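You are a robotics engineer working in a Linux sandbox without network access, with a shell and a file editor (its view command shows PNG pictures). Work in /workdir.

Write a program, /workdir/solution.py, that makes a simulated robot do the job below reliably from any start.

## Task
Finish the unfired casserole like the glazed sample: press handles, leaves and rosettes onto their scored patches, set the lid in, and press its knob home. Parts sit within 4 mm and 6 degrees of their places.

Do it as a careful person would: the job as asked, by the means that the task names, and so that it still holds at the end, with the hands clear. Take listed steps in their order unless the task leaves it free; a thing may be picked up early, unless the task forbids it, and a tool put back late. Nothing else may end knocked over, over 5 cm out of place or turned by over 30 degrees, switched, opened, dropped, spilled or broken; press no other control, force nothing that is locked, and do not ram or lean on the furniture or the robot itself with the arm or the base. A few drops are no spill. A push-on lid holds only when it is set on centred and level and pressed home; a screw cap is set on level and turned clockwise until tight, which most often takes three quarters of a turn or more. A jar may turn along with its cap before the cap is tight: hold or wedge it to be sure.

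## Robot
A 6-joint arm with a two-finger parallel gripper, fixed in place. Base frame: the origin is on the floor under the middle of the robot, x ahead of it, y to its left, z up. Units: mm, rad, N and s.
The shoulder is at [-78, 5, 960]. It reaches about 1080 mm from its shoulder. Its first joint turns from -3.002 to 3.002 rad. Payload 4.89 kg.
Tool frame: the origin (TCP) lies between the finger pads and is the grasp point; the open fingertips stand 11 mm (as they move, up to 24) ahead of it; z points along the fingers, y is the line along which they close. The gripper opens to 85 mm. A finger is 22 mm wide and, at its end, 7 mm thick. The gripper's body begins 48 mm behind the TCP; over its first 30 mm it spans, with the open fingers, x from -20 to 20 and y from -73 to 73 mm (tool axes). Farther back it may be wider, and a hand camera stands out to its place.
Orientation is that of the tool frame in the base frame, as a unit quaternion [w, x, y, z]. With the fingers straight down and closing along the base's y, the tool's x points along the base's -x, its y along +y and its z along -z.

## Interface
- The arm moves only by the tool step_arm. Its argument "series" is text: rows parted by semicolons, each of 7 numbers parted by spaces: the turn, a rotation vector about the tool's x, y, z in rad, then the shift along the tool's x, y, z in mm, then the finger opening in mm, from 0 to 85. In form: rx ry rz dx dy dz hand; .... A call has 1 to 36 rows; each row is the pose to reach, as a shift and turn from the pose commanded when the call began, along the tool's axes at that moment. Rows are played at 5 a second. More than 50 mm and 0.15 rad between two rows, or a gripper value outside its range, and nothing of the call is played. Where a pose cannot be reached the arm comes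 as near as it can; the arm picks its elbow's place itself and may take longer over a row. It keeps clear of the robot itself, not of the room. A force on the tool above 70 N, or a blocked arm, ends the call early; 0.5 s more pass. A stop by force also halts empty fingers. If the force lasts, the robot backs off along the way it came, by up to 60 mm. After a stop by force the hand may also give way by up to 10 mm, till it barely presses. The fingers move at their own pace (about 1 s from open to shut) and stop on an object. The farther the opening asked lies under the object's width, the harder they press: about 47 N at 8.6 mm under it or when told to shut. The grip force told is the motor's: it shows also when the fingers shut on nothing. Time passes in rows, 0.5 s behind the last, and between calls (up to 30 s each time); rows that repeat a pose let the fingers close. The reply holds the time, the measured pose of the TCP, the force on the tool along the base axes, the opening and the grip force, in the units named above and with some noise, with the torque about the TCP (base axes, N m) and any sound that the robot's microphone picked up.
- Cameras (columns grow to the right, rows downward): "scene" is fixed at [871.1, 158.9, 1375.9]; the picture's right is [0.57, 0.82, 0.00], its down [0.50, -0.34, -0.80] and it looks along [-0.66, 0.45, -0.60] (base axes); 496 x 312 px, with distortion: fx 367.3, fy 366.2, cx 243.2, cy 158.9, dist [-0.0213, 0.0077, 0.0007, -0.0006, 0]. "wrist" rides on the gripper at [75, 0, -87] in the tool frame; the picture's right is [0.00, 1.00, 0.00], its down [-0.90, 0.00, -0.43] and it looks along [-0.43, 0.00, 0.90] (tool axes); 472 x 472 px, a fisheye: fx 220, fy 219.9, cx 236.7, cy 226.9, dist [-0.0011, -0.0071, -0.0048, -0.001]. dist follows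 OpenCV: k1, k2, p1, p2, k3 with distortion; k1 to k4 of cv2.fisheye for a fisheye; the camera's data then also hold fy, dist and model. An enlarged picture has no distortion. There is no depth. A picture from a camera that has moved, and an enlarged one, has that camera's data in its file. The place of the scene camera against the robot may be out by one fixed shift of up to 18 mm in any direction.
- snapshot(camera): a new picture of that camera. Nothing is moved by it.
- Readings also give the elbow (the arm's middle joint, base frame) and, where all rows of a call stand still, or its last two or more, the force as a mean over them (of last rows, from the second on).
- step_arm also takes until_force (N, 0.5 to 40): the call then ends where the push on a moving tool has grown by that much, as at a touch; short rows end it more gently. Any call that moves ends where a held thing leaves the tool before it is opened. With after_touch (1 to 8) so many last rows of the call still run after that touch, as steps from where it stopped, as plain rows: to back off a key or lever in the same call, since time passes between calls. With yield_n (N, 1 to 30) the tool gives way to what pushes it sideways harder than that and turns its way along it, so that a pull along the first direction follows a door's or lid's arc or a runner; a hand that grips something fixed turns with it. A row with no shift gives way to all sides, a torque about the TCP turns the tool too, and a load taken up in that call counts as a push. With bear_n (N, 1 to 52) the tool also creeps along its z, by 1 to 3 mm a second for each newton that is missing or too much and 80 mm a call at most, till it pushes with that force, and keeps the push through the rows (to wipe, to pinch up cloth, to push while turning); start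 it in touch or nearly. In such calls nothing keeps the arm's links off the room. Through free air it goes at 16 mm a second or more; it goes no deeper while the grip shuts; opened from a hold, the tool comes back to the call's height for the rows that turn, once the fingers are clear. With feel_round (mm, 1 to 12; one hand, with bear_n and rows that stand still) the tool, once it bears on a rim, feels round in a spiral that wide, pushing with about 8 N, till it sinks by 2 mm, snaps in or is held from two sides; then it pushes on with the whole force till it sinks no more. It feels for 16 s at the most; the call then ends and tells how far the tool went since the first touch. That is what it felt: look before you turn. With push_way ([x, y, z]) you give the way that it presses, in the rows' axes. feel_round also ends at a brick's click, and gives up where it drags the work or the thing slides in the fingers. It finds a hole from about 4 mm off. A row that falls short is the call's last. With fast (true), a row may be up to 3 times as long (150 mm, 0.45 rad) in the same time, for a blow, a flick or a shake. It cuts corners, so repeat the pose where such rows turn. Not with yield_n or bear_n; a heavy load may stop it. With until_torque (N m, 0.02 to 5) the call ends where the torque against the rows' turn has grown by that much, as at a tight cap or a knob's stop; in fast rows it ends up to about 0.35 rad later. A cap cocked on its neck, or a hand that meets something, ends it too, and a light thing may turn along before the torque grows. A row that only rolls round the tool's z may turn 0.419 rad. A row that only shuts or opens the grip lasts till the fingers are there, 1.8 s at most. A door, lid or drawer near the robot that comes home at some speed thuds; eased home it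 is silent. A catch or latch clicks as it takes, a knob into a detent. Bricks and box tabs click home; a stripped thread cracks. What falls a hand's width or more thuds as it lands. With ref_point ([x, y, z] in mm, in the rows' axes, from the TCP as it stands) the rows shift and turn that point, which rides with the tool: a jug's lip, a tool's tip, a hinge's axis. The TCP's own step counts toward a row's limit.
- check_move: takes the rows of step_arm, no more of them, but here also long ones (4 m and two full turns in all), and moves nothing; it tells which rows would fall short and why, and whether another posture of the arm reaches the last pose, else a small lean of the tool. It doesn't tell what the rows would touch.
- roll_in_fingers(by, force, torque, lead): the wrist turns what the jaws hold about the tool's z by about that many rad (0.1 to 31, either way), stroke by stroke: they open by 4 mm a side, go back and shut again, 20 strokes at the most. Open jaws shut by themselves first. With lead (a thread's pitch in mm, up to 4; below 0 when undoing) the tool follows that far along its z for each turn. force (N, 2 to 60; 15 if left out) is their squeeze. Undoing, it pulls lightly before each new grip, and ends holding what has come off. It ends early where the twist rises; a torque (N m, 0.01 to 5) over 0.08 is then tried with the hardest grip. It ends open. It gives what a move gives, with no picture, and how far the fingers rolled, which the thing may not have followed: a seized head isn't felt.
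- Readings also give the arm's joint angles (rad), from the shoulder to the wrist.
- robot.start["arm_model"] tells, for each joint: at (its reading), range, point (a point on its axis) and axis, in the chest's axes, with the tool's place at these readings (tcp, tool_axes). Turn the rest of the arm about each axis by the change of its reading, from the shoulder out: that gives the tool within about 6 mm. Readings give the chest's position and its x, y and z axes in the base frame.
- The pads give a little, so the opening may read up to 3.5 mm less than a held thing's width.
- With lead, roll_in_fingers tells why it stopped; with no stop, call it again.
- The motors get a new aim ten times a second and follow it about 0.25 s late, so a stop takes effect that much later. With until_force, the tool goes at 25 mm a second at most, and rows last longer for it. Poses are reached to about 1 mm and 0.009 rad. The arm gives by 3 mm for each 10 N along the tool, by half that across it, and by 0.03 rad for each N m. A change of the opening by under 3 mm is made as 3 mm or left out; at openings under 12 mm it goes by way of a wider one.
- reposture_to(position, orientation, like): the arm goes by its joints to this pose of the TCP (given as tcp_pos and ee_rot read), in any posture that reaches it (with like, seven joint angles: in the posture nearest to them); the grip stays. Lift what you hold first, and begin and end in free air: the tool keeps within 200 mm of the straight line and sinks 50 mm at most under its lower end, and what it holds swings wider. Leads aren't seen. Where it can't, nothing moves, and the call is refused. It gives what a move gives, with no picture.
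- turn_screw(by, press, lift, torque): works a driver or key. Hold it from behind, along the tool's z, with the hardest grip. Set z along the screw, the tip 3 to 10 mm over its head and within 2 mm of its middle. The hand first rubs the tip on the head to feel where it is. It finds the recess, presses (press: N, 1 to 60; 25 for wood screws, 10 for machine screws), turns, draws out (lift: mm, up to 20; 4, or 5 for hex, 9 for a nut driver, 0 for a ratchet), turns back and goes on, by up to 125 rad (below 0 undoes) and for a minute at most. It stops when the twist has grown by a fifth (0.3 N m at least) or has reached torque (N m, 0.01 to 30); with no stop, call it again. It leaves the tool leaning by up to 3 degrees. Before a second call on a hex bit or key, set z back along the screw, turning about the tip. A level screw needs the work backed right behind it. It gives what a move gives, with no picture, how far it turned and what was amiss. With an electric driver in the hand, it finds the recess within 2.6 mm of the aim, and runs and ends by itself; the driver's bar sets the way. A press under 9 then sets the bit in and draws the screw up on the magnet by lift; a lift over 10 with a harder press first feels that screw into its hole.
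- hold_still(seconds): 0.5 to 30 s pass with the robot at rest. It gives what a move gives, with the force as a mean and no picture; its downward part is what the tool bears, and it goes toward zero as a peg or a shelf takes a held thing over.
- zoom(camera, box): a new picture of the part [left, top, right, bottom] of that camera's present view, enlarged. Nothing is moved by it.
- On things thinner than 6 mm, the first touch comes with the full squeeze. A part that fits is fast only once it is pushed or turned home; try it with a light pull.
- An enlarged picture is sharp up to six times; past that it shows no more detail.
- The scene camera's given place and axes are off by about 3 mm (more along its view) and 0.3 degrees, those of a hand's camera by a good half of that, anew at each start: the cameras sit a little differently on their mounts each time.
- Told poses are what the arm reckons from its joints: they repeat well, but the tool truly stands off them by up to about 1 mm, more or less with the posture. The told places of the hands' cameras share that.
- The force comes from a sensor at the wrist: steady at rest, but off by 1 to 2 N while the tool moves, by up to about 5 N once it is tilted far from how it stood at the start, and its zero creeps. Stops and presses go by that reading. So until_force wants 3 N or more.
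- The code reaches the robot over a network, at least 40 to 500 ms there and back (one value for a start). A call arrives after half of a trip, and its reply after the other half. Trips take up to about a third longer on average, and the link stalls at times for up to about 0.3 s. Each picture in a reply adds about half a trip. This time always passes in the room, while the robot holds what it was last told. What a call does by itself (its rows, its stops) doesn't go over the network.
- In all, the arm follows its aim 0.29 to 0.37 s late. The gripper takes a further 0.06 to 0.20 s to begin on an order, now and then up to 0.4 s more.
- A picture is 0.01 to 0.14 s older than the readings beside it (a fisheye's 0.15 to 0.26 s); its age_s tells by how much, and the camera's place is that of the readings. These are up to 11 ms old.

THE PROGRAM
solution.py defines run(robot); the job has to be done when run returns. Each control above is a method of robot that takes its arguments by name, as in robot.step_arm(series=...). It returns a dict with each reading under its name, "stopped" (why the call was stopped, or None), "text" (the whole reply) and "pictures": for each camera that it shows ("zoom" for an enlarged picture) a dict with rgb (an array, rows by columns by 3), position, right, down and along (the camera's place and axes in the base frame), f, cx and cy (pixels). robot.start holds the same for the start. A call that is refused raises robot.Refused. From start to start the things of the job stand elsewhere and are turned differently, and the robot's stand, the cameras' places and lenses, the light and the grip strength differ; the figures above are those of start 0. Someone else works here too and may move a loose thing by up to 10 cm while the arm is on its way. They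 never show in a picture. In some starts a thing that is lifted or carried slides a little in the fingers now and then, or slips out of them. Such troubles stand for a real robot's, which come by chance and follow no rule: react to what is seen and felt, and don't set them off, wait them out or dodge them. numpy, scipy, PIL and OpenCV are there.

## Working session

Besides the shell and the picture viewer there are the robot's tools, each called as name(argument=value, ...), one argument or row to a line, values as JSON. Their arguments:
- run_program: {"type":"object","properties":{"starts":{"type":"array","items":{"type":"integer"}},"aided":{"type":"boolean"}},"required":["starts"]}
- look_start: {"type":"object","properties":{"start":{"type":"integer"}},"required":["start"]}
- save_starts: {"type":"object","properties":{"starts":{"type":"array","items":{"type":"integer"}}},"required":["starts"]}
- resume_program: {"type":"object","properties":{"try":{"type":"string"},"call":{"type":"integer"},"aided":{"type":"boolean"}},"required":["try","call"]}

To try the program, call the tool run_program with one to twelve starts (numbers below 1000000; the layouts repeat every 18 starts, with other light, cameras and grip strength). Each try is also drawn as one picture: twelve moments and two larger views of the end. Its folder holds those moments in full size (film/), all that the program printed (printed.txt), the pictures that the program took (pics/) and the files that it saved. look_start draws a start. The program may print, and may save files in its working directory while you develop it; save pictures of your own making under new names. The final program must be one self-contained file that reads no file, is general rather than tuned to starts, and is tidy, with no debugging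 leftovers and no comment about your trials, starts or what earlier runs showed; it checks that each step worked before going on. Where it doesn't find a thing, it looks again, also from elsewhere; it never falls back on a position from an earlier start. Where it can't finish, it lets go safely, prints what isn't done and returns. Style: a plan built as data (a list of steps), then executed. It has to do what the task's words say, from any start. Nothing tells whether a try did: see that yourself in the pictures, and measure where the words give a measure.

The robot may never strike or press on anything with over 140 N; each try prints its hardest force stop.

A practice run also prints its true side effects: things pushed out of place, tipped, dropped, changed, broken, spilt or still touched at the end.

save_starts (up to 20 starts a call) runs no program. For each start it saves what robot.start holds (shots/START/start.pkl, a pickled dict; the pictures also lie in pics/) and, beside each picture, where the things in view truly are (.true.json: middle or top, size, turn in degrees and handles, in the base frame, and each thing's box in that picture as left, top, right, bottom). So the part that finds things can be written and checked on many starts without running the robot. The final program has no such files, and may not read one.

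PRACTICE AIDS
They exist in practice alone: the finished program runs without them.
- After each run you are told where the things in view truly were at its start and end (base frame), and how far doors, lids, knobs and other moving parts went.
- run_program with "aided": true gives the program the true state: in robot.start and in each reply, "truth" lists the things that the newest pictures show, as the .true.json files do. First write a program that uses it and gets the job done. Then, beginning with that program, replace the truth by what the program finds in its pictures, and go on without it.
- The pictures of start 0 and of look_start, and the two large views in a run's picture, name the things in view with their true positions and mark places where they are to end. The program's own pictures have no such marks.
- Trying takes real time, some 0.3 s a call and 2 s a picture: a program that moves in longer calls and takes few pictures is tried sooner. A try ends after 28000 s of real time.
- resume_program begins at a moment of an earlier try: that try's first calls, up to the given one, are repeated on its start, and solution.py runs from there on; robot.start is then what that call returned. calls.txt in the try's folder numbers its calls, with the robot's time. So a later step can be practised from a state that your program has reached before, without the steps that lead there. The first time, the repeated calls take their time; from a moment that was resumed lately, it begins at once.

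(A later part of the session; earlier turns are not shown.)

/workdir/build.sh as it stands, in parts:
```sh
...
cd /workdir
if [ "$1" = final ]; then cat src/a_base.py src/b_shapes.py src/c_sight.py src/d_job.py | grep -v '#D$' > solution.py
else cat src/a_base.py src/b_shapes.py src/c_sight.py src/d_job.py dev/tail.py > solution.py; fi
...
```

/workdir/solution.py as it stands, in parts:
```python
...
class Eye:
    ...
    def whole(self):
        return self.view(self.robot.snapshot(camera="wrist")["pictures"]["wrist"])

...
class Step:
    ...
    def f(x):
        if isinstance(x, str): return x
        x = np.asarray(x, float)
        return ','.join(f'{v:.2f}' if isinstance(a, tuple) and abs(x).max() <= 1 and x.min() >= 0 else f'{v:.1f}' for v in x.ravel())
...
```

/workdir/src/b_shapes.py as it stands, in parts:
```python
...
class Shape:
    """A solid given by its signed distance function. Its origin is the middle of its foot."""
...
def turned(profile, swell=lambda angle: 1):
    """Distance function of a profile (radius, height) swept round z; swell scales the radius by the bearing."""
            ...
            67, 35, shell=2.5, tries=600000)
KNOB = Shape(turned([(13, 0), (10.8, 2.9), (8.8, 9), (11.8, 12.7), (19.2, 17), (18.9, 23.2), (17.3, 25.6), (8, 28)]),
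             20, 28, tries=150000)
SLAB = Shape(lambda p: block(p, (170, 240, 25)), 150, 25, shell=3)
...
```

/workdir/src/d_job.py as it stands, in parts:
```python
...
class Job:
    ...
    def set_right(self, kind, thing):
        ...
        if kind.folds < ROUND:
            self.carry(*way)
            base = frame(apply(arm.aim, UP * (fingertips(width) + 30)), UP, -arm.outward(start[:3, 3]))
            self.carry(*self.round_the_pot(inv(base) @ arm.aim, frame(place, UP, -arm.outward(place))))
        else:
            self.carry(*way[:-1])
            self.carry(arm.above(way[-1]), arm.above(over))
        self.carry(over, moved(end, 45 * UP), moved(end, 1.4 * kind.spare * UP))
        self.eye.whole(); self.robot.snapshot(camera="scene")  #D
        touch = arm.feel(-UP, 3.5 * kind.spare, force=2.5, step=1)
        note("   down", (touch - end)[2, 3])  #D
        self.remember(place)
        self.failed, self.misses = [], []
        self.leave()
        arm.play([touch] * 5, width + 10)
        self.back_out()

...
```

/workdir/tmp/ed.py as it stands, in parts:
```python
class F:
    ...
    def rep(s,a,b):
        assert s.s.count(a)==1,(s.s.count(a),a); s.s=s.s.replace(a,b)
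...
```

```bash
cd /workdir/tmp && cat > e117.py <<'E'
from ed import *
with F('src/b_shapes.py') as f:
    f.rep('''KNOB = Shape(turned([(13, 0), (10.8, 2.9), (8.8, 9), (11.8, 12.7), (19.2, 17), (18.9, 23.2), (17.3, 25.6), (8, 28)]),
             20, 28, tries=150000)''','''KNOB = Shape(turned([(13, 0), (12, 9), (19.2, 17), (18.9, 23.2), (17.3, 25.6), (8, 28)]), 20, 28, tries=150000)''')
with F('src/d_job.py') as f:
    f.rep('''        self.eye.whole(); self.robot.snapshot(camera="scene")  #D
''','')
E
python e117.py; cd ..; ./build.sh final; awk 'length>120' solution.py; ./build.sh dev
```

```text
1490 solution.py
1568 solution.py
```

run_program(
  starts=[90,91,92,93,94,95,96,97,98,99,118,119],
)

```text
start 90: the program ran to its end; ended at 589 s after 310 calls; force stops 0; side effects: none; picture: runs/117_start90/film.png
truly, at the start (base frame, mm): loop handle middle [552.0, 565.0, 780.0], turned 46.0 degrees; loop handle middle [609.0, 509.0, 780.0], turned 46.0 degrees; clay leaf middle [496.0, 508.0, 769.0], turned -44.0 degrees; clay leaf middle [553.0, 452.0, 769.0], turned -44.0 degrees; clay rosette middle [440.0, 451.0, 769.0], turned -44.0 degrees; clay rosette middle [497.0, 395.0, 769.0], turned -44.0 degrees; knobless lid middle [312.0, 963.0, 757.0], turned -47.0 degrees; clay knob middle [166.0, 647.0, 754.0], turned -64.0 degrees; red tape gun middle [704.0, 342.0, 769.0], turned 55.0 degrees; brown carton left bottom flap middle [790.0, 104.0, 748.0], turned to 0.0 degrees (shut 90.0, open 0.0); slate slab middle [525.0, 480.0, 752.0], turned -44.0 degrees; brown carton front bottom flap middle [805.0, 84.0, 742.0], turned to 0.0 degrees (shut 90.0, open 0.0); brown carton left wall middle [845.0, 159.0, 748.0], turned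 to 2.0 degrees (shut 90.0, open 0.0)
truly, at the end (base frame, mm): loop handle middle [453.0, 604.0, 844.0], turned 45.0 degrees; loop handle middle [316.0, 744.0, 843.0], turned 45.0 degrees; clay leaf middle [396.0, 584.0, 836.0], turned -171.0 degrees; clay leaf middle [294.0, 687.0, 836.0], turned 81.0 degrees; clay rosette middle [342.0, 593.0, 836.0], turned 63.0 degrees; clay rosette middle [303.0, 632.0, 836.0], turned 27.0 degrees; knobless lid middle [383.0, 673.0, 873.0], turned -62.0 degrees; clay knob middle [383.0, 673.0, 893.0], turned -79.0 degrees; unfired casserole middle [383.0, 673.0, 803.0], turned -45.0 degrees; slate slab middle [525.0, 480.0, 752.0], turned -44.0 degrees; glazed sample middle [527.0, 986.0, 929.0], turned -45.0 degrees
truly, parts that move: brown carton left bottom flap turns from 90 (shut) to 0 (open) degrees: 0 at the start, 0 to 0 on the way, 0 at the end; brown carton front bottom flap turns from 90 (shut) to 0 (open) degrees: 0 at the start, 0 to 0 on the way, 0 at the end; brown carton left wall turns from 90 (shut) to 0 (open) degrees: 2 at the start, 2 to 2 on the way, 2 at the end; brown carton left top flap turns from 90 (shut) to 0 (open) degrees: 0 at the start, 0 to 0 on the way, 0 at the end
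press on the first handle: the handle is not where it was #10 c18
The casserole is finished. #133 c310

start 91: the program ran to its end; ended at 596 s after 300 calls; force stops 0; side effects: none; picture: runs/117_start91/film.png
truly, at the start (base frame, mm): loop handle middle [456.0, 619.0, 780.0], turned 45.0 degrees; loop handle middle [513.0, 562.0, 780.0], turned 45.0 degrees; clay leaf middle [400.0, 562.0, 769.0], turned -45.0 degrees; clay leaf middle [456.0, 506.0, 769.0], turned -45.0 degrees; clay rosette middle [343.0, 506.0, 769.0], turned -45.0 degrees; clay rosette middle [400.0, 449.0, 769.0], turned -45.0 degrees; knobless lid middle [158.0, 972.0, 757.0], turned 125.0 degrees; clay knob middle [91.0, 802.0, 754.0], turned 90.0 degrees; red tape gun middle [598.0, 377.0, 769.0], turned 55.0 degrees; slate slab middle [428.0, 534.0, 752.0], turned -45.0 degrees; brown carton left bottom flap middle [684.0, 140.0, 748.0], turned to 0.0 degrees (shut 90.0, open 0.0); brown carton left wall middle [739.0, 195.0, 748.0], turned to 2.0 degrees (shut 90.0, open 0.0); brown carton left top flap middle [794.0, 249.0, 748.0], turned to 0.0 degrees (shut 90.0, open 0.0); brown carton front bottom flap middle [699.0, 119.0, 742.0], turned to 0.0 degrees (shut 90.0, open 0.0); brown carton middle [757.0, 177.0, 742.0], turned -45.0 degrees; brown carton front top flap middle [814.0, 234.0, 742.0], turned to 0.0 degrees (shut 90.0, open 0.0)
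truly, at the end (base frame, mm): loop handle middle [345.0, 643.0, 844.0], turned 45.0 degrees; loop handle middle [206.0, 780.0, 844.0], turned 45.0 degrees; clay leaf middle [186.0, 725.0, 836.0], turned -99.0 degrees; clay leaf middle [291.0, 623.0, 836.0], turned -171.0 degrees; clay rosette middle [195.0, 670.0, 836.0], turned 27.0 degrees; clay rosette middle [235.0, 631.0, 836.0], turned 62.0 degrees; knobless lid middle [275.0, 711.0, 873.0], turned 109.0 degrees; clay knob middle [275.0, 711.0, 893.0], turned 75.0 degrees; unfired casserole middle [275.0, 712.0, 803.0], turned -45.0 degrees; slate slab middle [428.0, 534.0, 752.0], turned -45.0 degrees; glazed sample middle [421.0, 1022.0, 929.0], turned -45.0 degrees
truly, parts that move: brown carton left bottom flap turns from 90 (shut) to 0 (open) degrees: 0 at the start, 0 to 0 on the way, 0 at the end; brown carton left wall turns from 90 (shut) to 0 (open) degrees: 2 at the start, 2 to 2 on the way, 2 at the end; brown carton left top flap turns from 90 (shut) to 0 (open) degrees: 0 at the start, 0 to 0 on the way, 0 at the end; brown carton front bottom flap turns from 90 (shut) to 0 (open) degrees: 0 at the start, 0 to 0 on the way, 0 at the end; brown carton front top flap turns from 90 (shut) to 0 (open) degrees: 0 at the start, 0 to 0 on the way, 0 at the end
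The casserole is finished. #126 c300

start 92: the program ran to its end; ended at 552 s after 297 calls; force stops 0; side effects: none; picture: runs/117_start92/film.png
truly, at the start (base frame, mm): loop handle middle [603.0, 555.0, 780.0], turned 45.0 degrees; loop handle middle [659.0, 499.0, 780.0], turned 45.0 degrees; clay leaf middle [546.0, 499.0, 769.0], turned -45.0 degrees; clay leaf middle [603.0, 442.0, 769.0], turned -45.0 degrees; clay rosette middle [490.0, 442.0, 769.0], turned -45.0 degrees; clay rosette middle [546.0, 386.0, 769.0], turned -45.0 degrees; knobless lid middle [229.0, 756.0, 757.0], turned -74.0 degrees; clay knob middle [130.0, 658.0, 754.0], turned 113.0 degrees; red tape gun middle [704.0, 271.0, 769.0], turned 55.0 degrees
truly, at the end (base frame, mm): loop handle middle [451.0, 534.0, 844.0], turned 45.0 degrees; loop handle middle [313.0, 672.0, 844.0], turned 45.0 degrees; clay leaf middle [292.0, 615.0, 836.0], turned -98.0 degrees; clay leaf middle [396.0, 514.0, 836.0], turned 9.0 degrees; clay rosette middle [302.0, 562.0, 836.0], turned 26.0 degrees; clay rosette middle [341.0, 523.0, 836.0], turned -118.0 degrees; knobless lid middle [382.0, 604.0, 873.0], turned -89.0 degrees; clay knob middle [382.0, 604.0, 893.0], turned 99.0 degrees; unfired casserole middle [382.0, 603.0, 803.0], turned -45.0 degrees; slate slab middle [575.0, 470.0, 752.0], turned -45.0 degrees; glazed sample middle [527.0, 916.0, 929.0], turned -45.0 degrees
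truly, parts that move: brown carton left top flap turns from 90 (shut) to 0 (open) degrees: 0 at the start, 0 to 0 on the way, 0 at the end; brown carton left wall turns from 90 (shut) to 0 (open) degrees: 2 at the start, 2 to 2 on the way, 2 at the end; brown carton left bottom flap turns from 90 (shut) to 0 (open) degrees: 0 at the start, 0 to 0 on the way, 0 at the end
The casserole is finished. #124 c297

start 93: the program ran to its end; ended at 1008 s after 466 calls; force stops 0; side effects: none; picture: runs/117_start93/film.png
truly, at the start (base frame, mm): loop handle middle [491.0, 531.0, 780.0], turned 47.0 degrees; loop handle middle [549.0, 476.0, 780.0], turned 47.0 degrees; clay leaf middle [436.0, 473.0, 769.0], turned -43.0 degrees; clay leaf middle [494.0, 418.0, 769.0], turned -43.0 degrees; clay rosette middle [381.0, 414.0, 769.0], turned -43.0 degrees; clay rosette middle [439.0, 360.0, 769.0], turned -43.0 degrees; knobless lid middle [178.0, 781.0, 757.0], turned 127.0 degrees; clay knob middle [242.0, 463.0, 754.0], turned 2.0 degrees; unfired casserole middle [315.0, 605.0, 803.0], turned -45.0 degrees; pink witness cone middle [-13.0, 794.0, 774.0], turned -45.0 degrees; white witness cone middle [-38.0, 768.0, 774.0], turned -45.0 degrees; yellow witness cone middle [13.0, 819.0, 774.0], turned -45.0 degrees; dark cone rack middle [-14.0, 792.0, 748.0], turned 45.0 degrees; slate slab middle [465.0, 445.0, 752.0], turned -43.0 degrees; glazed sample middle [456.0, 916.0, 929.0], turned -45.0 degrees
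truly, at the end (base frame, mm): loop handle middle [382.0, 534.0, 844.0], turned 45.0 degrees; loop handle middle [244.0, 673.0, 843.0], turned 45.0 degrees; clay leaf middle [224.0, 617.0, 836.0], turned 81.0 degrees; clay leaf middle [327.0, 514.0, 836.0], turned 10.0 degrees; clay rosette middle [232.0, 562.0, 836.0], turned 27.0 degrees; clay rosette middle [273.0, 522.0, 835.0], turned 63.0 degrees; knobless lid middle [313.0, 603.0, 873.0], turned 113.0 degrees; clay knob middle [313.0, 603.0, 893.0], turned 17.0 degrees; unfired casserole middle [313.0, 603.0, 803.0], turned -45.0 degrees; slate slab middle [465.0, 445.0, 752.0], turned -43.0 degrees; glazed sample middle [456.0, 916.0, 929.0], turned -45.0 degrees
truly, parts that move: brown carton left top flap turns from 90 (shut) to 0 (open) degrees: 0 at the start, 0 to 0 on the way, 0 at the end; brown carton left wall turns from 90 (shut) to 0 (open) degrees: 2 at the start, 2 to 2 on the way, 2 at the end
press on the first leaf: the leaf is not where it was #34 c80
press on the first handle: the handle is not on its seat #86 c205
press on the first handle: it slipped out of the fingers #104 c246
press on the first handle: it slipped out of the fingers #122 c282
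The casserole is finished. #206 c466

start 94: the program ran to its end; ended at 624 s after 332 calls; force stops 0; side effects: none; picture: runs/117_start94/film.png
truly, at the start (base frame, mm): loop handle middle [579.0, 536.0, 780.0], turned 41.0 degrees; loop handle middle [631.0, 475.0, 780.0], turned 41.0 degrees; clay leaf middle [519.0, 484.0, 769.0], turned -49.0 degrees; clay leaf middle [571.0, 423.0, 769.0], turned -49.0 degrees; clay rosette middle [458.0, 432.0, 769.0], turned -49.0 degrees; clay rosette middle [510.0, 371.0, 769.0], turned -49.0 degrees; knobless lid middle [273.0, 820.0, 757.0], turned -163.0 degrees; clay knob middle [195.0, 584.0, 754.0], turned -146.0 degrees; slate slab middle [545.0, 453.0, 752.0], turned -49.0 degrees; red tape gun middle [704.0, 271.0, 769.0], turned 55.0 degrees
truly, at the end (base frame, mm): loop handle middle [314.0, 672.0, 844.0], turned 45.0 degrees; loop handle middle [453.0, 534.0, 843.0], turned 45.0 degrees; clay leaf middle [396.0, 514.0, 836.0], turned -173.0 degrees; clay leaf middle [294.0, 617.0, 836.0], turned 81.0 degrees; clay rosette middle [341.0, 523.0, 836.0], turned -115.0 degrees; clay rosette middle [302.0, 562.0, 836.0], turned 27.0 degrees; knobless lid middle [382.0, 602.0, 873.0], turned -180.0 degrees; clay knob middle [382.0, 602.0, 893.0], turned -161.0 degrees; unfired casserole middle [383.0, 603.0, 803.0], turned -45.0 degrees; slate slab middle [545.0, 453.0, 752.0], turned -49.0 degrees; glazed sample middle [527.0, 916.0, 929.0], turned -45.0 degrees
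truly, parts that move: brown carton left top flap turns from 90 (shut) to 0 (open) degrees: 0 at the start, 0 to 0 on the way, 0 at the end; brown carton left wall turns from 90 (shut) to 0 (open) degrees: 2 at the start, 2 to 2 on the way, 2 at the end; brown carton left bottom flap turns from 90 (shut) to 0 (open) degrees: 0 at the start, 0 to 0 on the way, 0 at the end
press on the first handle: a place to look from is out of reach #2 c4
press on the first handle: a place to look from is out of reach #4 c9
press on the first leaf: it slipped out of the fingers #37 c88
The casserole is finished. #138 c332

start 95: the program ran to its end; ended at 607 s after 337 calls; force stops 0; side effects: none; picture: runs/117_start95/film.png
truly, at the start (base frame, mm): loop handle middle [559.0, 577.0, 780.0], turned 45.0 degrees; loop handle middle [615.0, 521.0, 780.0], turned 45.0 degrees; clay leaf middle [502.0, 521.0, 769.0], turned -45.0 degrees; clay leaf middle [558.0, 464.0, 769.0], turned -45.0 degrees; clay rosette middle [445.0, 465.0, 769.0], turned -45.0 degrees; clay rosette middle [502.0, 408.0, 769.0], turned -45.0 degrees; knobless lid middle [204.0, 827.0, 757.0], turned -85.0 degrees; clay knob middle [282.0, 475.0, 754.0], turned -115.0 degrees
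truly, at the end (base frame, mm): loop handle middle [417.0, 570.0, 843.0], turned 46.0 degrees; loop handle middle [278.0, 708.0, 844.0], turned 45.0 degrees; clay leaf middle [257.0, 653.0, 836.0], turned -99.0 degrees; clay leaf middle [360.0, 550.0, 836.0], turned 9.0 degrees; clay rosette middle [306.0, 559.0, 836.0], turned 63.0 degrees; clay rosette middle [266.0, 596.0, 835.0], turned 27.0 degrees; knobless lid middle [346.0, 638.0, 873.0], turned -100.0 degrees; clay knob middle [346.0, 638.0, 893.0], turned -100.0 degrees; unfired casserole middle [347.0, 639.0, 803.0], turned -45.0 degrees; slate slab middle [530.0, 493.0, 752.0], turned -45.0 degrees; glazed sample middle [491.0, 951.0, 929.0], turned -45.0 degrees
truly, parts that move: brown carton left top flap turns from 90 (shut) to 0 (open) degrees: 0 at the start, 0 to 0 on the way, 0 at the end; brown carton left wall turns from 90 (shut) to 0 (open) degrees: 2 at the start, 2 to 2 on the way, 2 at the end
The casserole is finished. #134 c337

start 96: the program ran to its end; ended at 704 s after 382 calls; force stops 0; side effects: none; picture: runs/117_start96/film.png
truly, at the start (base frame, mm): loop handle middle [346.0, 592.0, 780.0], turned 49.0 degrees; loop handle middle [407.0, 540.0, 780.0], turned 49.0 degrees; clay leaf middle [294.0, 531.0, 769.0], turned -41.0 degrees; clay leaf middle [355.0, 479.0, 769.0], turned -41.0 degrees; clay rosette middle [242.0, 471.0, 769.0], turned -41.0 degrees; clay rosette middle [303.0, 418.0, 769.0], turned -41.0 degrees; knobless lid middle [75.0, 887.0, 757.0], turned 58.0 degrees; clay knob middle [-133.0, 759.0, 754.0], turned -142.0 degrees; unfired casserole middle [173.0, 675.0, 803.0], turned -45.0 degrees
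truly, at the end (base frame, mm): loop handle middle [238.0, 605.0, 843.0], turned 45.0 degrees; loop handle middle [98.0, 743.0, 844.0], turned 45.0 degrees; clay leaf middle [79.0, 687.0, 836.0], turned -99.0 degrees; clay leaf middle [182.0, 585.0, 836.0], turned -171.0 degrees; clay rosette middle [127.0, 593.0, 836.0], turned 63.0 degrees; clay rosette middle [87.0, 632.0, 836.0], turned 27.0 degrees; knobless lid middle [168.0, 674.0, 873.0], turned 43.0 degrees; clay knob middle [168.0, 674.0, 893.0], turned -157.0 degrees; unfired casserole middle [168.0, 674.0, 803.0], turned -45.0 degrees; slate slab middle [325.0, 505.0, 752.0], turned -41.0 degrees; glazed sample middle [315.0, 986.0, 929.0], turned -45.0 degrees
truly, parts that move: brown carton left wall turns from 90 (shut) to 0 (open) degrees: 2 at the start, 2 to 2 on the way, 2 at the end
press on the second leaf: the leaf is not where it was #49 c122
The casserole is finished. #151 c382

start 97: the program ran to its end; ended at 587 s after 286 calls; force stops 0; side effects: none; picture: runs/117_start97/film.png
truly, at the start (base frame, mm): loop handle middle [449.0, 559.0, 780.0], turned 51.0 degrees; loop handle middle [512.0, 508.0, 780.0], turned 51.0 degrees; clay leaf middle [399.0, 496.0, 769.0], turned -39.0 degrees; clay leaf middle [461.0, 446.0, 769.0], turned -39.0 degrees; clay rosette middle [349.0, 434.0, 769.0], turned -39.0 degrees; clay rosette middle [411.0, 384.0, 769.0], turned -39.0 degrees; knobless lid middle [243.0, 919.0, 757.0], turned 118.0 degrees; clay knob middle [142.0, 728.0, 754.0], turned 5.0 degrees; red tape gun middle [633.0, 342.0, 769.0], turned 55.0 degrees; slate slab middle [430.0, 471.0, 752.0], turned -39.0 degrees; brown carton left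 wall middle [774.0, 159.0, 748.0], turned to 2.0 degrees (shut 90.0, open 0.0); brown carton left bottom flap middle [719.0, 104.0, 748.0], turned to 0.0 degrees (shut 90.0, open 0.0)
truly, at the end (base frame, mm): loop handle middle [381.0, 606.0, 844.0], turned 45.0 degrees; loop handle middle [244.0, 745.0, 844.0], turned 45.0 degrees; clay leaf middle [224.0, 689.0, 836.0], turned -99.0 degrees; clay leaf middle [327.0, 587.0, 836.0], turned 9.0 degrees; clay rosette middle [232.0, 635.0, 835.0], turned 27.0 degrees; clay rosette middle [272.0, 594.0, 836.0], turned 63.0 degrees; knobless lid middle [313.0, 676.0, 873.0], turned 103.0 degrees; clay knob middle [313.0, 676.0, 893.0], turned -10.0 degrees; unfired casserole middle [313.0, 675.0, 803.0], turned -45.0 degrees; slate slab middle [430.0, 471.0, 752.0], turned -39.0 degrees; glazed sample middle [456.0, 986.0, 929.0], turned -45.0 degrees
truly, parts that move: brown carton left wall turns from 90 (shut) to 0 (open) degrees: 2 at the start, 2 to 2 on the way, 2 at the end; brown carton left bottom flap turns from 90 (shut) to 0 (open) degrees: 0 at the start, 0 to 0 on the way, 0 at the end; brown carton left top flap turns from 90 (shut) to 0 (open) degrees: 0 at the start, 0 to 0 on the way, 0 at the end
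press on the first handle: the handle is not where it was #10 c18
The casserole is finished. #125 c286

start 98: the program ran to its end; ended at 607 s after 282 calls; force stops 0; side effects: none; picture: runs/117_start98/film.png
truly, at the start (base frame, mm): loop handle middle [489.0, 575.0, 780.0], turned 44.0 degrees; loop handle middle [545.0, 518.0, 780.0], turned 44.0 degrees; clay leaf middle [432.0, 519.0, 769.0], turned -46.0 degrees; clay leaf middle [488.0, 462.0, 769.0], turned -46.0 degrees; clay rosette middle [375.0, 463.0, 769.0], turned -46.0 degrees; clay rosette middle [431.0, 406.0, 769.0], turned -46.0 degrees; knobless lid middle [152.0, 845.0, 757.0], turned -50.0 degrees; clay knob middle [105.0, 686.0, 754.0], turned -137.0 degrees; unfired casserole middle [315.0, 675.0, 803.0], turned -45.0 degrees; white witness cone middle [-38.0, 839.0, 774.0], turned -45.0 degrees
truly, at the end (base frame, mm): loop handle middle [381.0, 605.0, 844.0], turned 46.0 degrees; loop handle middle [243.0, 744.0, 844.0], turned 45.0 degrees; clay leaf middle [223.0, 687.0, 836.0], turned -98.0 degrees; clay leaf middle [327.0, 586.0, 836.0], turned -170.0 degrees; clay rosette middle [272.0, 593.0, 836.0], turned 64.0 degrees; clay rosette middle [232.0, 633.0, 836.0], turned 28.0 degrees; knobless lid middle [312.0, 674.0, 873.0], turned -65.0 degrees; clay knob middle [312.0, 674.0, 893.0], turned -150.0 degrees; unfired casserole middle [312.0, 674.0, 803.0], turned -44.0 degrees; slate slab middle [460.0, 491.0, 752.0], turned -46.0 degrees; glazed sample middle [456.0, 986.0, 929.0], turned -45.0 degrees
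truly, parts that move: brown carton left top flap turns from 90 (shut) to 0 (open) degrees: 0 at the start, 0 to 0 on the way, 0 at the end; brown carton left wall turns from 90 (shut) to 0 (open) degrees: 2 at the start, 2 to 2 on the way, 2 at the end; brown carton front top flap turns from 90 (shut) to 0 (open) degrees: 0 at the start, 0 to 0 on the way, 0 at the end; brown carton left bottom flap turns from 90 (shut) to 0 (open) degrees: 0 at the start, 0 to 0 on the way, 0 at the end; brown carton front bottom flap turns from 90 (shut) to 0 (open) degrees: 0 at the start, 0 to 0 on the way, 0 at the end
The casserole is finished. #120 c282

start 99: the program ran to its end; ended at 695 s after 334 calls; force stops 0; side effects: none; picture: runs/117_start99/film.png
truly, at the start (base frame, mm): loop handle middle [539.0, 480.0, 780.0], turned 43.0 degrees; loop handle middle [593.0, 422.0, 780.0], turned 43.0 degrees; clay leaf middle [480.0, 425.0, 769.0], turned -47.0 degrees; clay leaf middle [535.0, 367.0, 769.0], turned -47.0 degrees; clay rosette middle [422.0, 371.0, 769.0], turned -47.0 degrees; clay rosette middle [477.0, 312.0, 769.0], turned -47.0 degrees; knobless lid middle [190.0, 760.0, 757.0], turned -137.0 degrees; clay knob middle [285.0, 453.0, 754.0], turned 65.0 degrees; white witness cone middle [33.0, 768.0, 774.0], turned -45.0 degrees; pink witness cone middle [58.0, 794.0, 774.0], turned -45.0 degrees; dark cone rack middle [57.0, 792.0, 748.0], turned 45.0 degrees; yellow witness cone middle [84.0, 819.0, 774.0], turned -45.0 degrees; three-point stilt middle [-44.0, 840.0, 746.0], turned -45.0 degrees; little red lid middle [32.0, 894.0, 753.0], turned -45.0 degrees; unfired casserole middle [385.0, 605.0, 803.0], turned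 -45.0 degrees; three-point stilt middle [-107.0, 904.0, 746.0], turned -45.0 degrees
truly, at the end (base frame, mm): loop handle middle [447.0, 538.0, 844.0], turned 45.0 degrees; loop handle middle [309.0, 676.0, 844.0], turned 44.0 degrees; clay leaf middle [288.0, 620.0, 836.0], turned -99.0 degrees; clay leaf middle [391.0, 517.0, 836.0], turned 9.0 degrees; clay rosette middle [296.0, 566.0, 836.0], turned 27.0 degrees; clay rosette middle [336.0, 525.0, 835.0], turned -118.0 degrees; knobless lid middle [377.0, 607.0, 873.0], turned -156.0 degrees; clay knob middle [377.0, 607.0, 893.0], turned 80.0 degrees; unfired casserole middle [378.0, 606.0, 803.0], turned -45.0 degrees; slate slab middle [508.0, 396.0, 752.0], turned -47.0 degrees; glazed sample middle [527.0, 916.0, 929.0], turned -45.0 degrees
truly, parts that move: brown carton left wall turns from 90 (shut) to 0 (open) degrees: 2 at the start, 2 to 2 on the way, 2 at the end; brown carton left bottom flap turns from 90 (shut) to 0 (open) degrees: 0 at the start, 0 to 0 on the way, 0 at the end; brown carton front bottom flap turns from 90 (shut) to 0 (open) degrees: 0 at the start, 0 to 0 on the way, 0 at the end
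The casserole is finished. #138 c334

start 118: the program ran to its end; ended at 576 s after 294 calls; force stops 0; side effects: none; picture: runs/117_start118/film.png
truly, at the start (base frame, mm): loop handle middle [555.0, 568.0, 780.0], turned 41.0 degrees; loop handle middle [607.0, 508.0, 780.0], turned 41.0 degrees; clay leaf middle [494.0, 516.0, 769.0], turned -49.0 degrees; clay leaf middle [546.0, 455.0, 769.0], turned -49.0 degrees; clay rosette middle [434.0, 464.0, 769.0], turned -49.0 degrees; clay rosette middle [486.0, 403.0, 769.0], turned -49.0 degrees; knobless lid middle [301.0, 934.0, 757.0], turned 103.0 degrees; clay knob middle [143.0, 748.0, 754.0], turned -154.0 degrees; unfired casserole middle [385.0, 675.0, 803.0], turned -45.0 degrees; slate slab middle [520.0, 486.0, 752.0], turned -49.0 degrees
truly, at the end (base frame, mm): loop handle middle [313.0, 744.0, 843.0], turned 45.0 degrees; loop handle middle [452.0, 605.0, 844.0], turned 45.0 degrees; clay leaf middle [294.0, 688.0, 836.0], turned -99.0 degrees; clay leaf middle [398.0, 585.0, 836.0], turned -170.0 degrees; clay rosette middle [341.0, 594.0, 835.0], turned 63.0 degrees; clay rosette middle [302.0, 632.0, 835.0], turned 28.0 degrees; knobless lid middle [382.0, 674.0, 873.0], turned 88.0 degrees; clay knob middle [382.0, 674.0, 893.0], turned -168.0 degrees; unfired casserole middle [383.0, 675.0, 803.0], turned -45.0 degrees; slate slab middle [520.0, 486.0, 752.0], turned -49.0 degrees; glazed sample middle [527.0, 986.0, 929.0], turned -45.0 degrees
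truly, parts that move: brown carton left top flap turns from 90 (shut) to 0 (open) degrees: 0 at the start, 0 to 0 on the way, 0 at the end; brown carton left wall turns from 90 (shut) to 0 (open) degrees: 2 at the start, 2 to 2 on the way, 2 at the end; brown carton left bottom flap turns from 90 (shut) to 0 (open) degrees: 0 at the start, 0 to 0 on the way, 0 at the end
The casserole is finished. #122 c294

start 119: the program ran to its end; ended at 605 s after 282 calls; force stops 0; side effects: none; picture: runs/117_start119/film.png
truly, at the start (base frame, mm): loop handle middle [449.0, 622.0, 780.0], turned 45.0 degrees; loop handle middle [507.0, 566.0, 780.0], turned 45.0 degrees; clay leaf middle [393.0, 565.0, 769.0], turned -45.0 degrees; clay leaf middle [450.0, 509.0, 769.0], turned -45.0 degrees; clay rosette middle [337.0, 508.0, 769.0], turned -45.0 degrees; clay rosette middle [394.0, 452.0, 769.0], turned -45.0 degrees; knobless lid middle [66.0, 824.0, 757.0], turned -137.0 degrees; clay knob middle [231.0, 955.0, 754.0], turned -113.0 degrees; unfired casserole middle [279.0, 711.0, 803.0], turned -45.0 degrees
truly, at the end (base frame, mm): loop handle middle [346.0, 641.0, 844.0], turned 45.0 degrees; loop handle middle [208.0, 779.0, 844.0], turned 45.0 degrees; clay leaf middle [187.0, 723.0, 836.0], turned -99.0 degrees; clay leaf middle [291.0, 621.0, 836.0], turned -171.0 degrees; clay rosette middle [195.0, 669.0, 835.0], turned 27.0 degrees; clay rosette middle [235.0, 629.0, 835.0], turned 64.0 degrees; knobless lid middle [276.0, 710.0, 873.0], turned -152.0 degrees; clay knob middle [276.0, 710.0, 893.0], turned -128.0 degrees; unfired casserole middle [277.0, 710.0, 803.0], turned -45.0 degrees; slate slab middle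 [422.0, 537.0, 752.0], turned -45.0 degrees; glazed sample middle [421.0, 1022.0, 929.0], turned -45.0 degrees
truly, parts that move: brown carton left wall turns from 90 (shut) to 0 (open) degrees: 2 at the start, 2 to 2 on the way, 2 at the end
The casserole is finished. #120 c282
```

```bash
cd /workdir; ls runs | tail -15; cat runs/117_start94/notes.txt | head -40; echo; head -20 runs/117_start94/calls.txt | cut -c1-220; cat runs/117_start94/printed.txt
```

```text
116_start103
116_start104
116_start105
117_start118
117_start119
117_start90
117_start91
117_start92
117_start93
117_start94
117_start95
117_start96
117_start97
117_start98
117_start99
survey 0.93,0.26,0.53,0.41 #1 c2
   lid 275.6,813.2 584.6,909.2 #1 c2
   knob 197.6,582.2 89.6,804.2 #1 c2
press on the first handle: a place to look from is out of reach #2 c4
survey 0.93,0.24,0.53,0.39 #3 c7
   lid 275.6,810.2 584.6,909.2 #3 c7
   knob 200.6,579.2 89.6,804.2 #3 c7
press on the first handle: a place to look from is out of reach #4 c9
survey 0.93,0.26,0.53,0.42 #5 c12
   lid 275.6,810.2 587.6,909.2 #5 c12
   knob 197.6,579.2 92.6,804.2 #5 c12
pot 385.4,603.1 -135.2 mount 0.3,0.9,-4.3 0.95,0.89,0.95 #9 c20
sample -316.0,-120.7 0.60 #11 c23
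   found handle 630.8,472.5,765.0 40.3 #13 c26
handle at 631.7,473.9,765.0 lean 0.00 11.2 20.7 #15 c31
   touch 0.7,0.0,0.0,-0.7 proud 0.21 #18 c39
   force 3.2 #18 c40
   eased 0.5,-0.0,0.0,-0.7 gap 1.7 #20 c44
   check 0.9,-0.4,-1.5,0.3 0.83,1.00 #22 c50
   found handle 578.9,533.6,765.0 40.3 #24 c54
handle at 579.7,534.5,765.0 lean 0.00 11.2 23.0 #26 c59
   touch 1.3,0.3,-0.1,1.0 proud -0.3 #29 c68
   force 3.6 #29 c68
   eased 1.4,0.3,0.0,1.2 gap 2.0 #31 c72
   check 1.6,-0.2,-1.4,0.1 0.79,1.00 #33 c78
   found leaf 518.0,481.8,765.0 130.0 #35 c81
leaf at 518.4,482.5,765.0 lean 0.00 16.7 16.1 #37 c86
      heard: thud #37 c88
press on the first leaf: it slipped out of the fingers #37 c88
   check -0.7,3.3,-0.0,3.5 0.82,0.00 #39 c95
   check -5.1,4.0,0.0,2.2 0.55,0.00 #41 c98
   found leaf 386.6,452.6,740.0 129.3 #43 c101
leaf at 386.9,454.1,740.0 lean 10.0 16.7 16.8 #45 c107
   touch 0.2,0.1,-0.1,0.7 proud -0.5 #48 c116
   force 3.9 #48 c116
   eased 0.3,2.5,-0.2,2.4 gap 0.07 #50 c120
   touch 0.4,-0.2,-0.1,-2.4 proud 0.20 #52 c128
   force 4.7 #52 c129
   eased 0.5,-0.2,-0.1,-2.4 gap 2.7 #54 c133
   check -0.9,0.3,0.0,-3.7 0.99,1.00 #56 c139

1 6.9 s step_arm
2 7.0 s snapshot
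3 11.7 s step_arm
4 11.8 s zoom
5 13.0 s step_arm
6 15.4 s step_arm
7 15.4 s snapshot
8 20.2 s step_arm
9 20.3 s zoom
10 21.5 s step_arm
11 23.9 s step_arm
12 23.9 s snapshot
13 28.6 s step_arm
14 28.7 s zoom
15 33.9 s step_arm
16 34.0 s zoom
17 40.5 s step_arm
18 40.6 s zoom
19 45.5 s step_arm
20 45.6 s zoom
press on the first handle: a place to look from is out of reach #2 c4
press on the first handle: a place to look from is out of reach #4 c9
press on the first leaf: it slipped out of the fingers #37 c88
The casserole is finished. #138 c332
```

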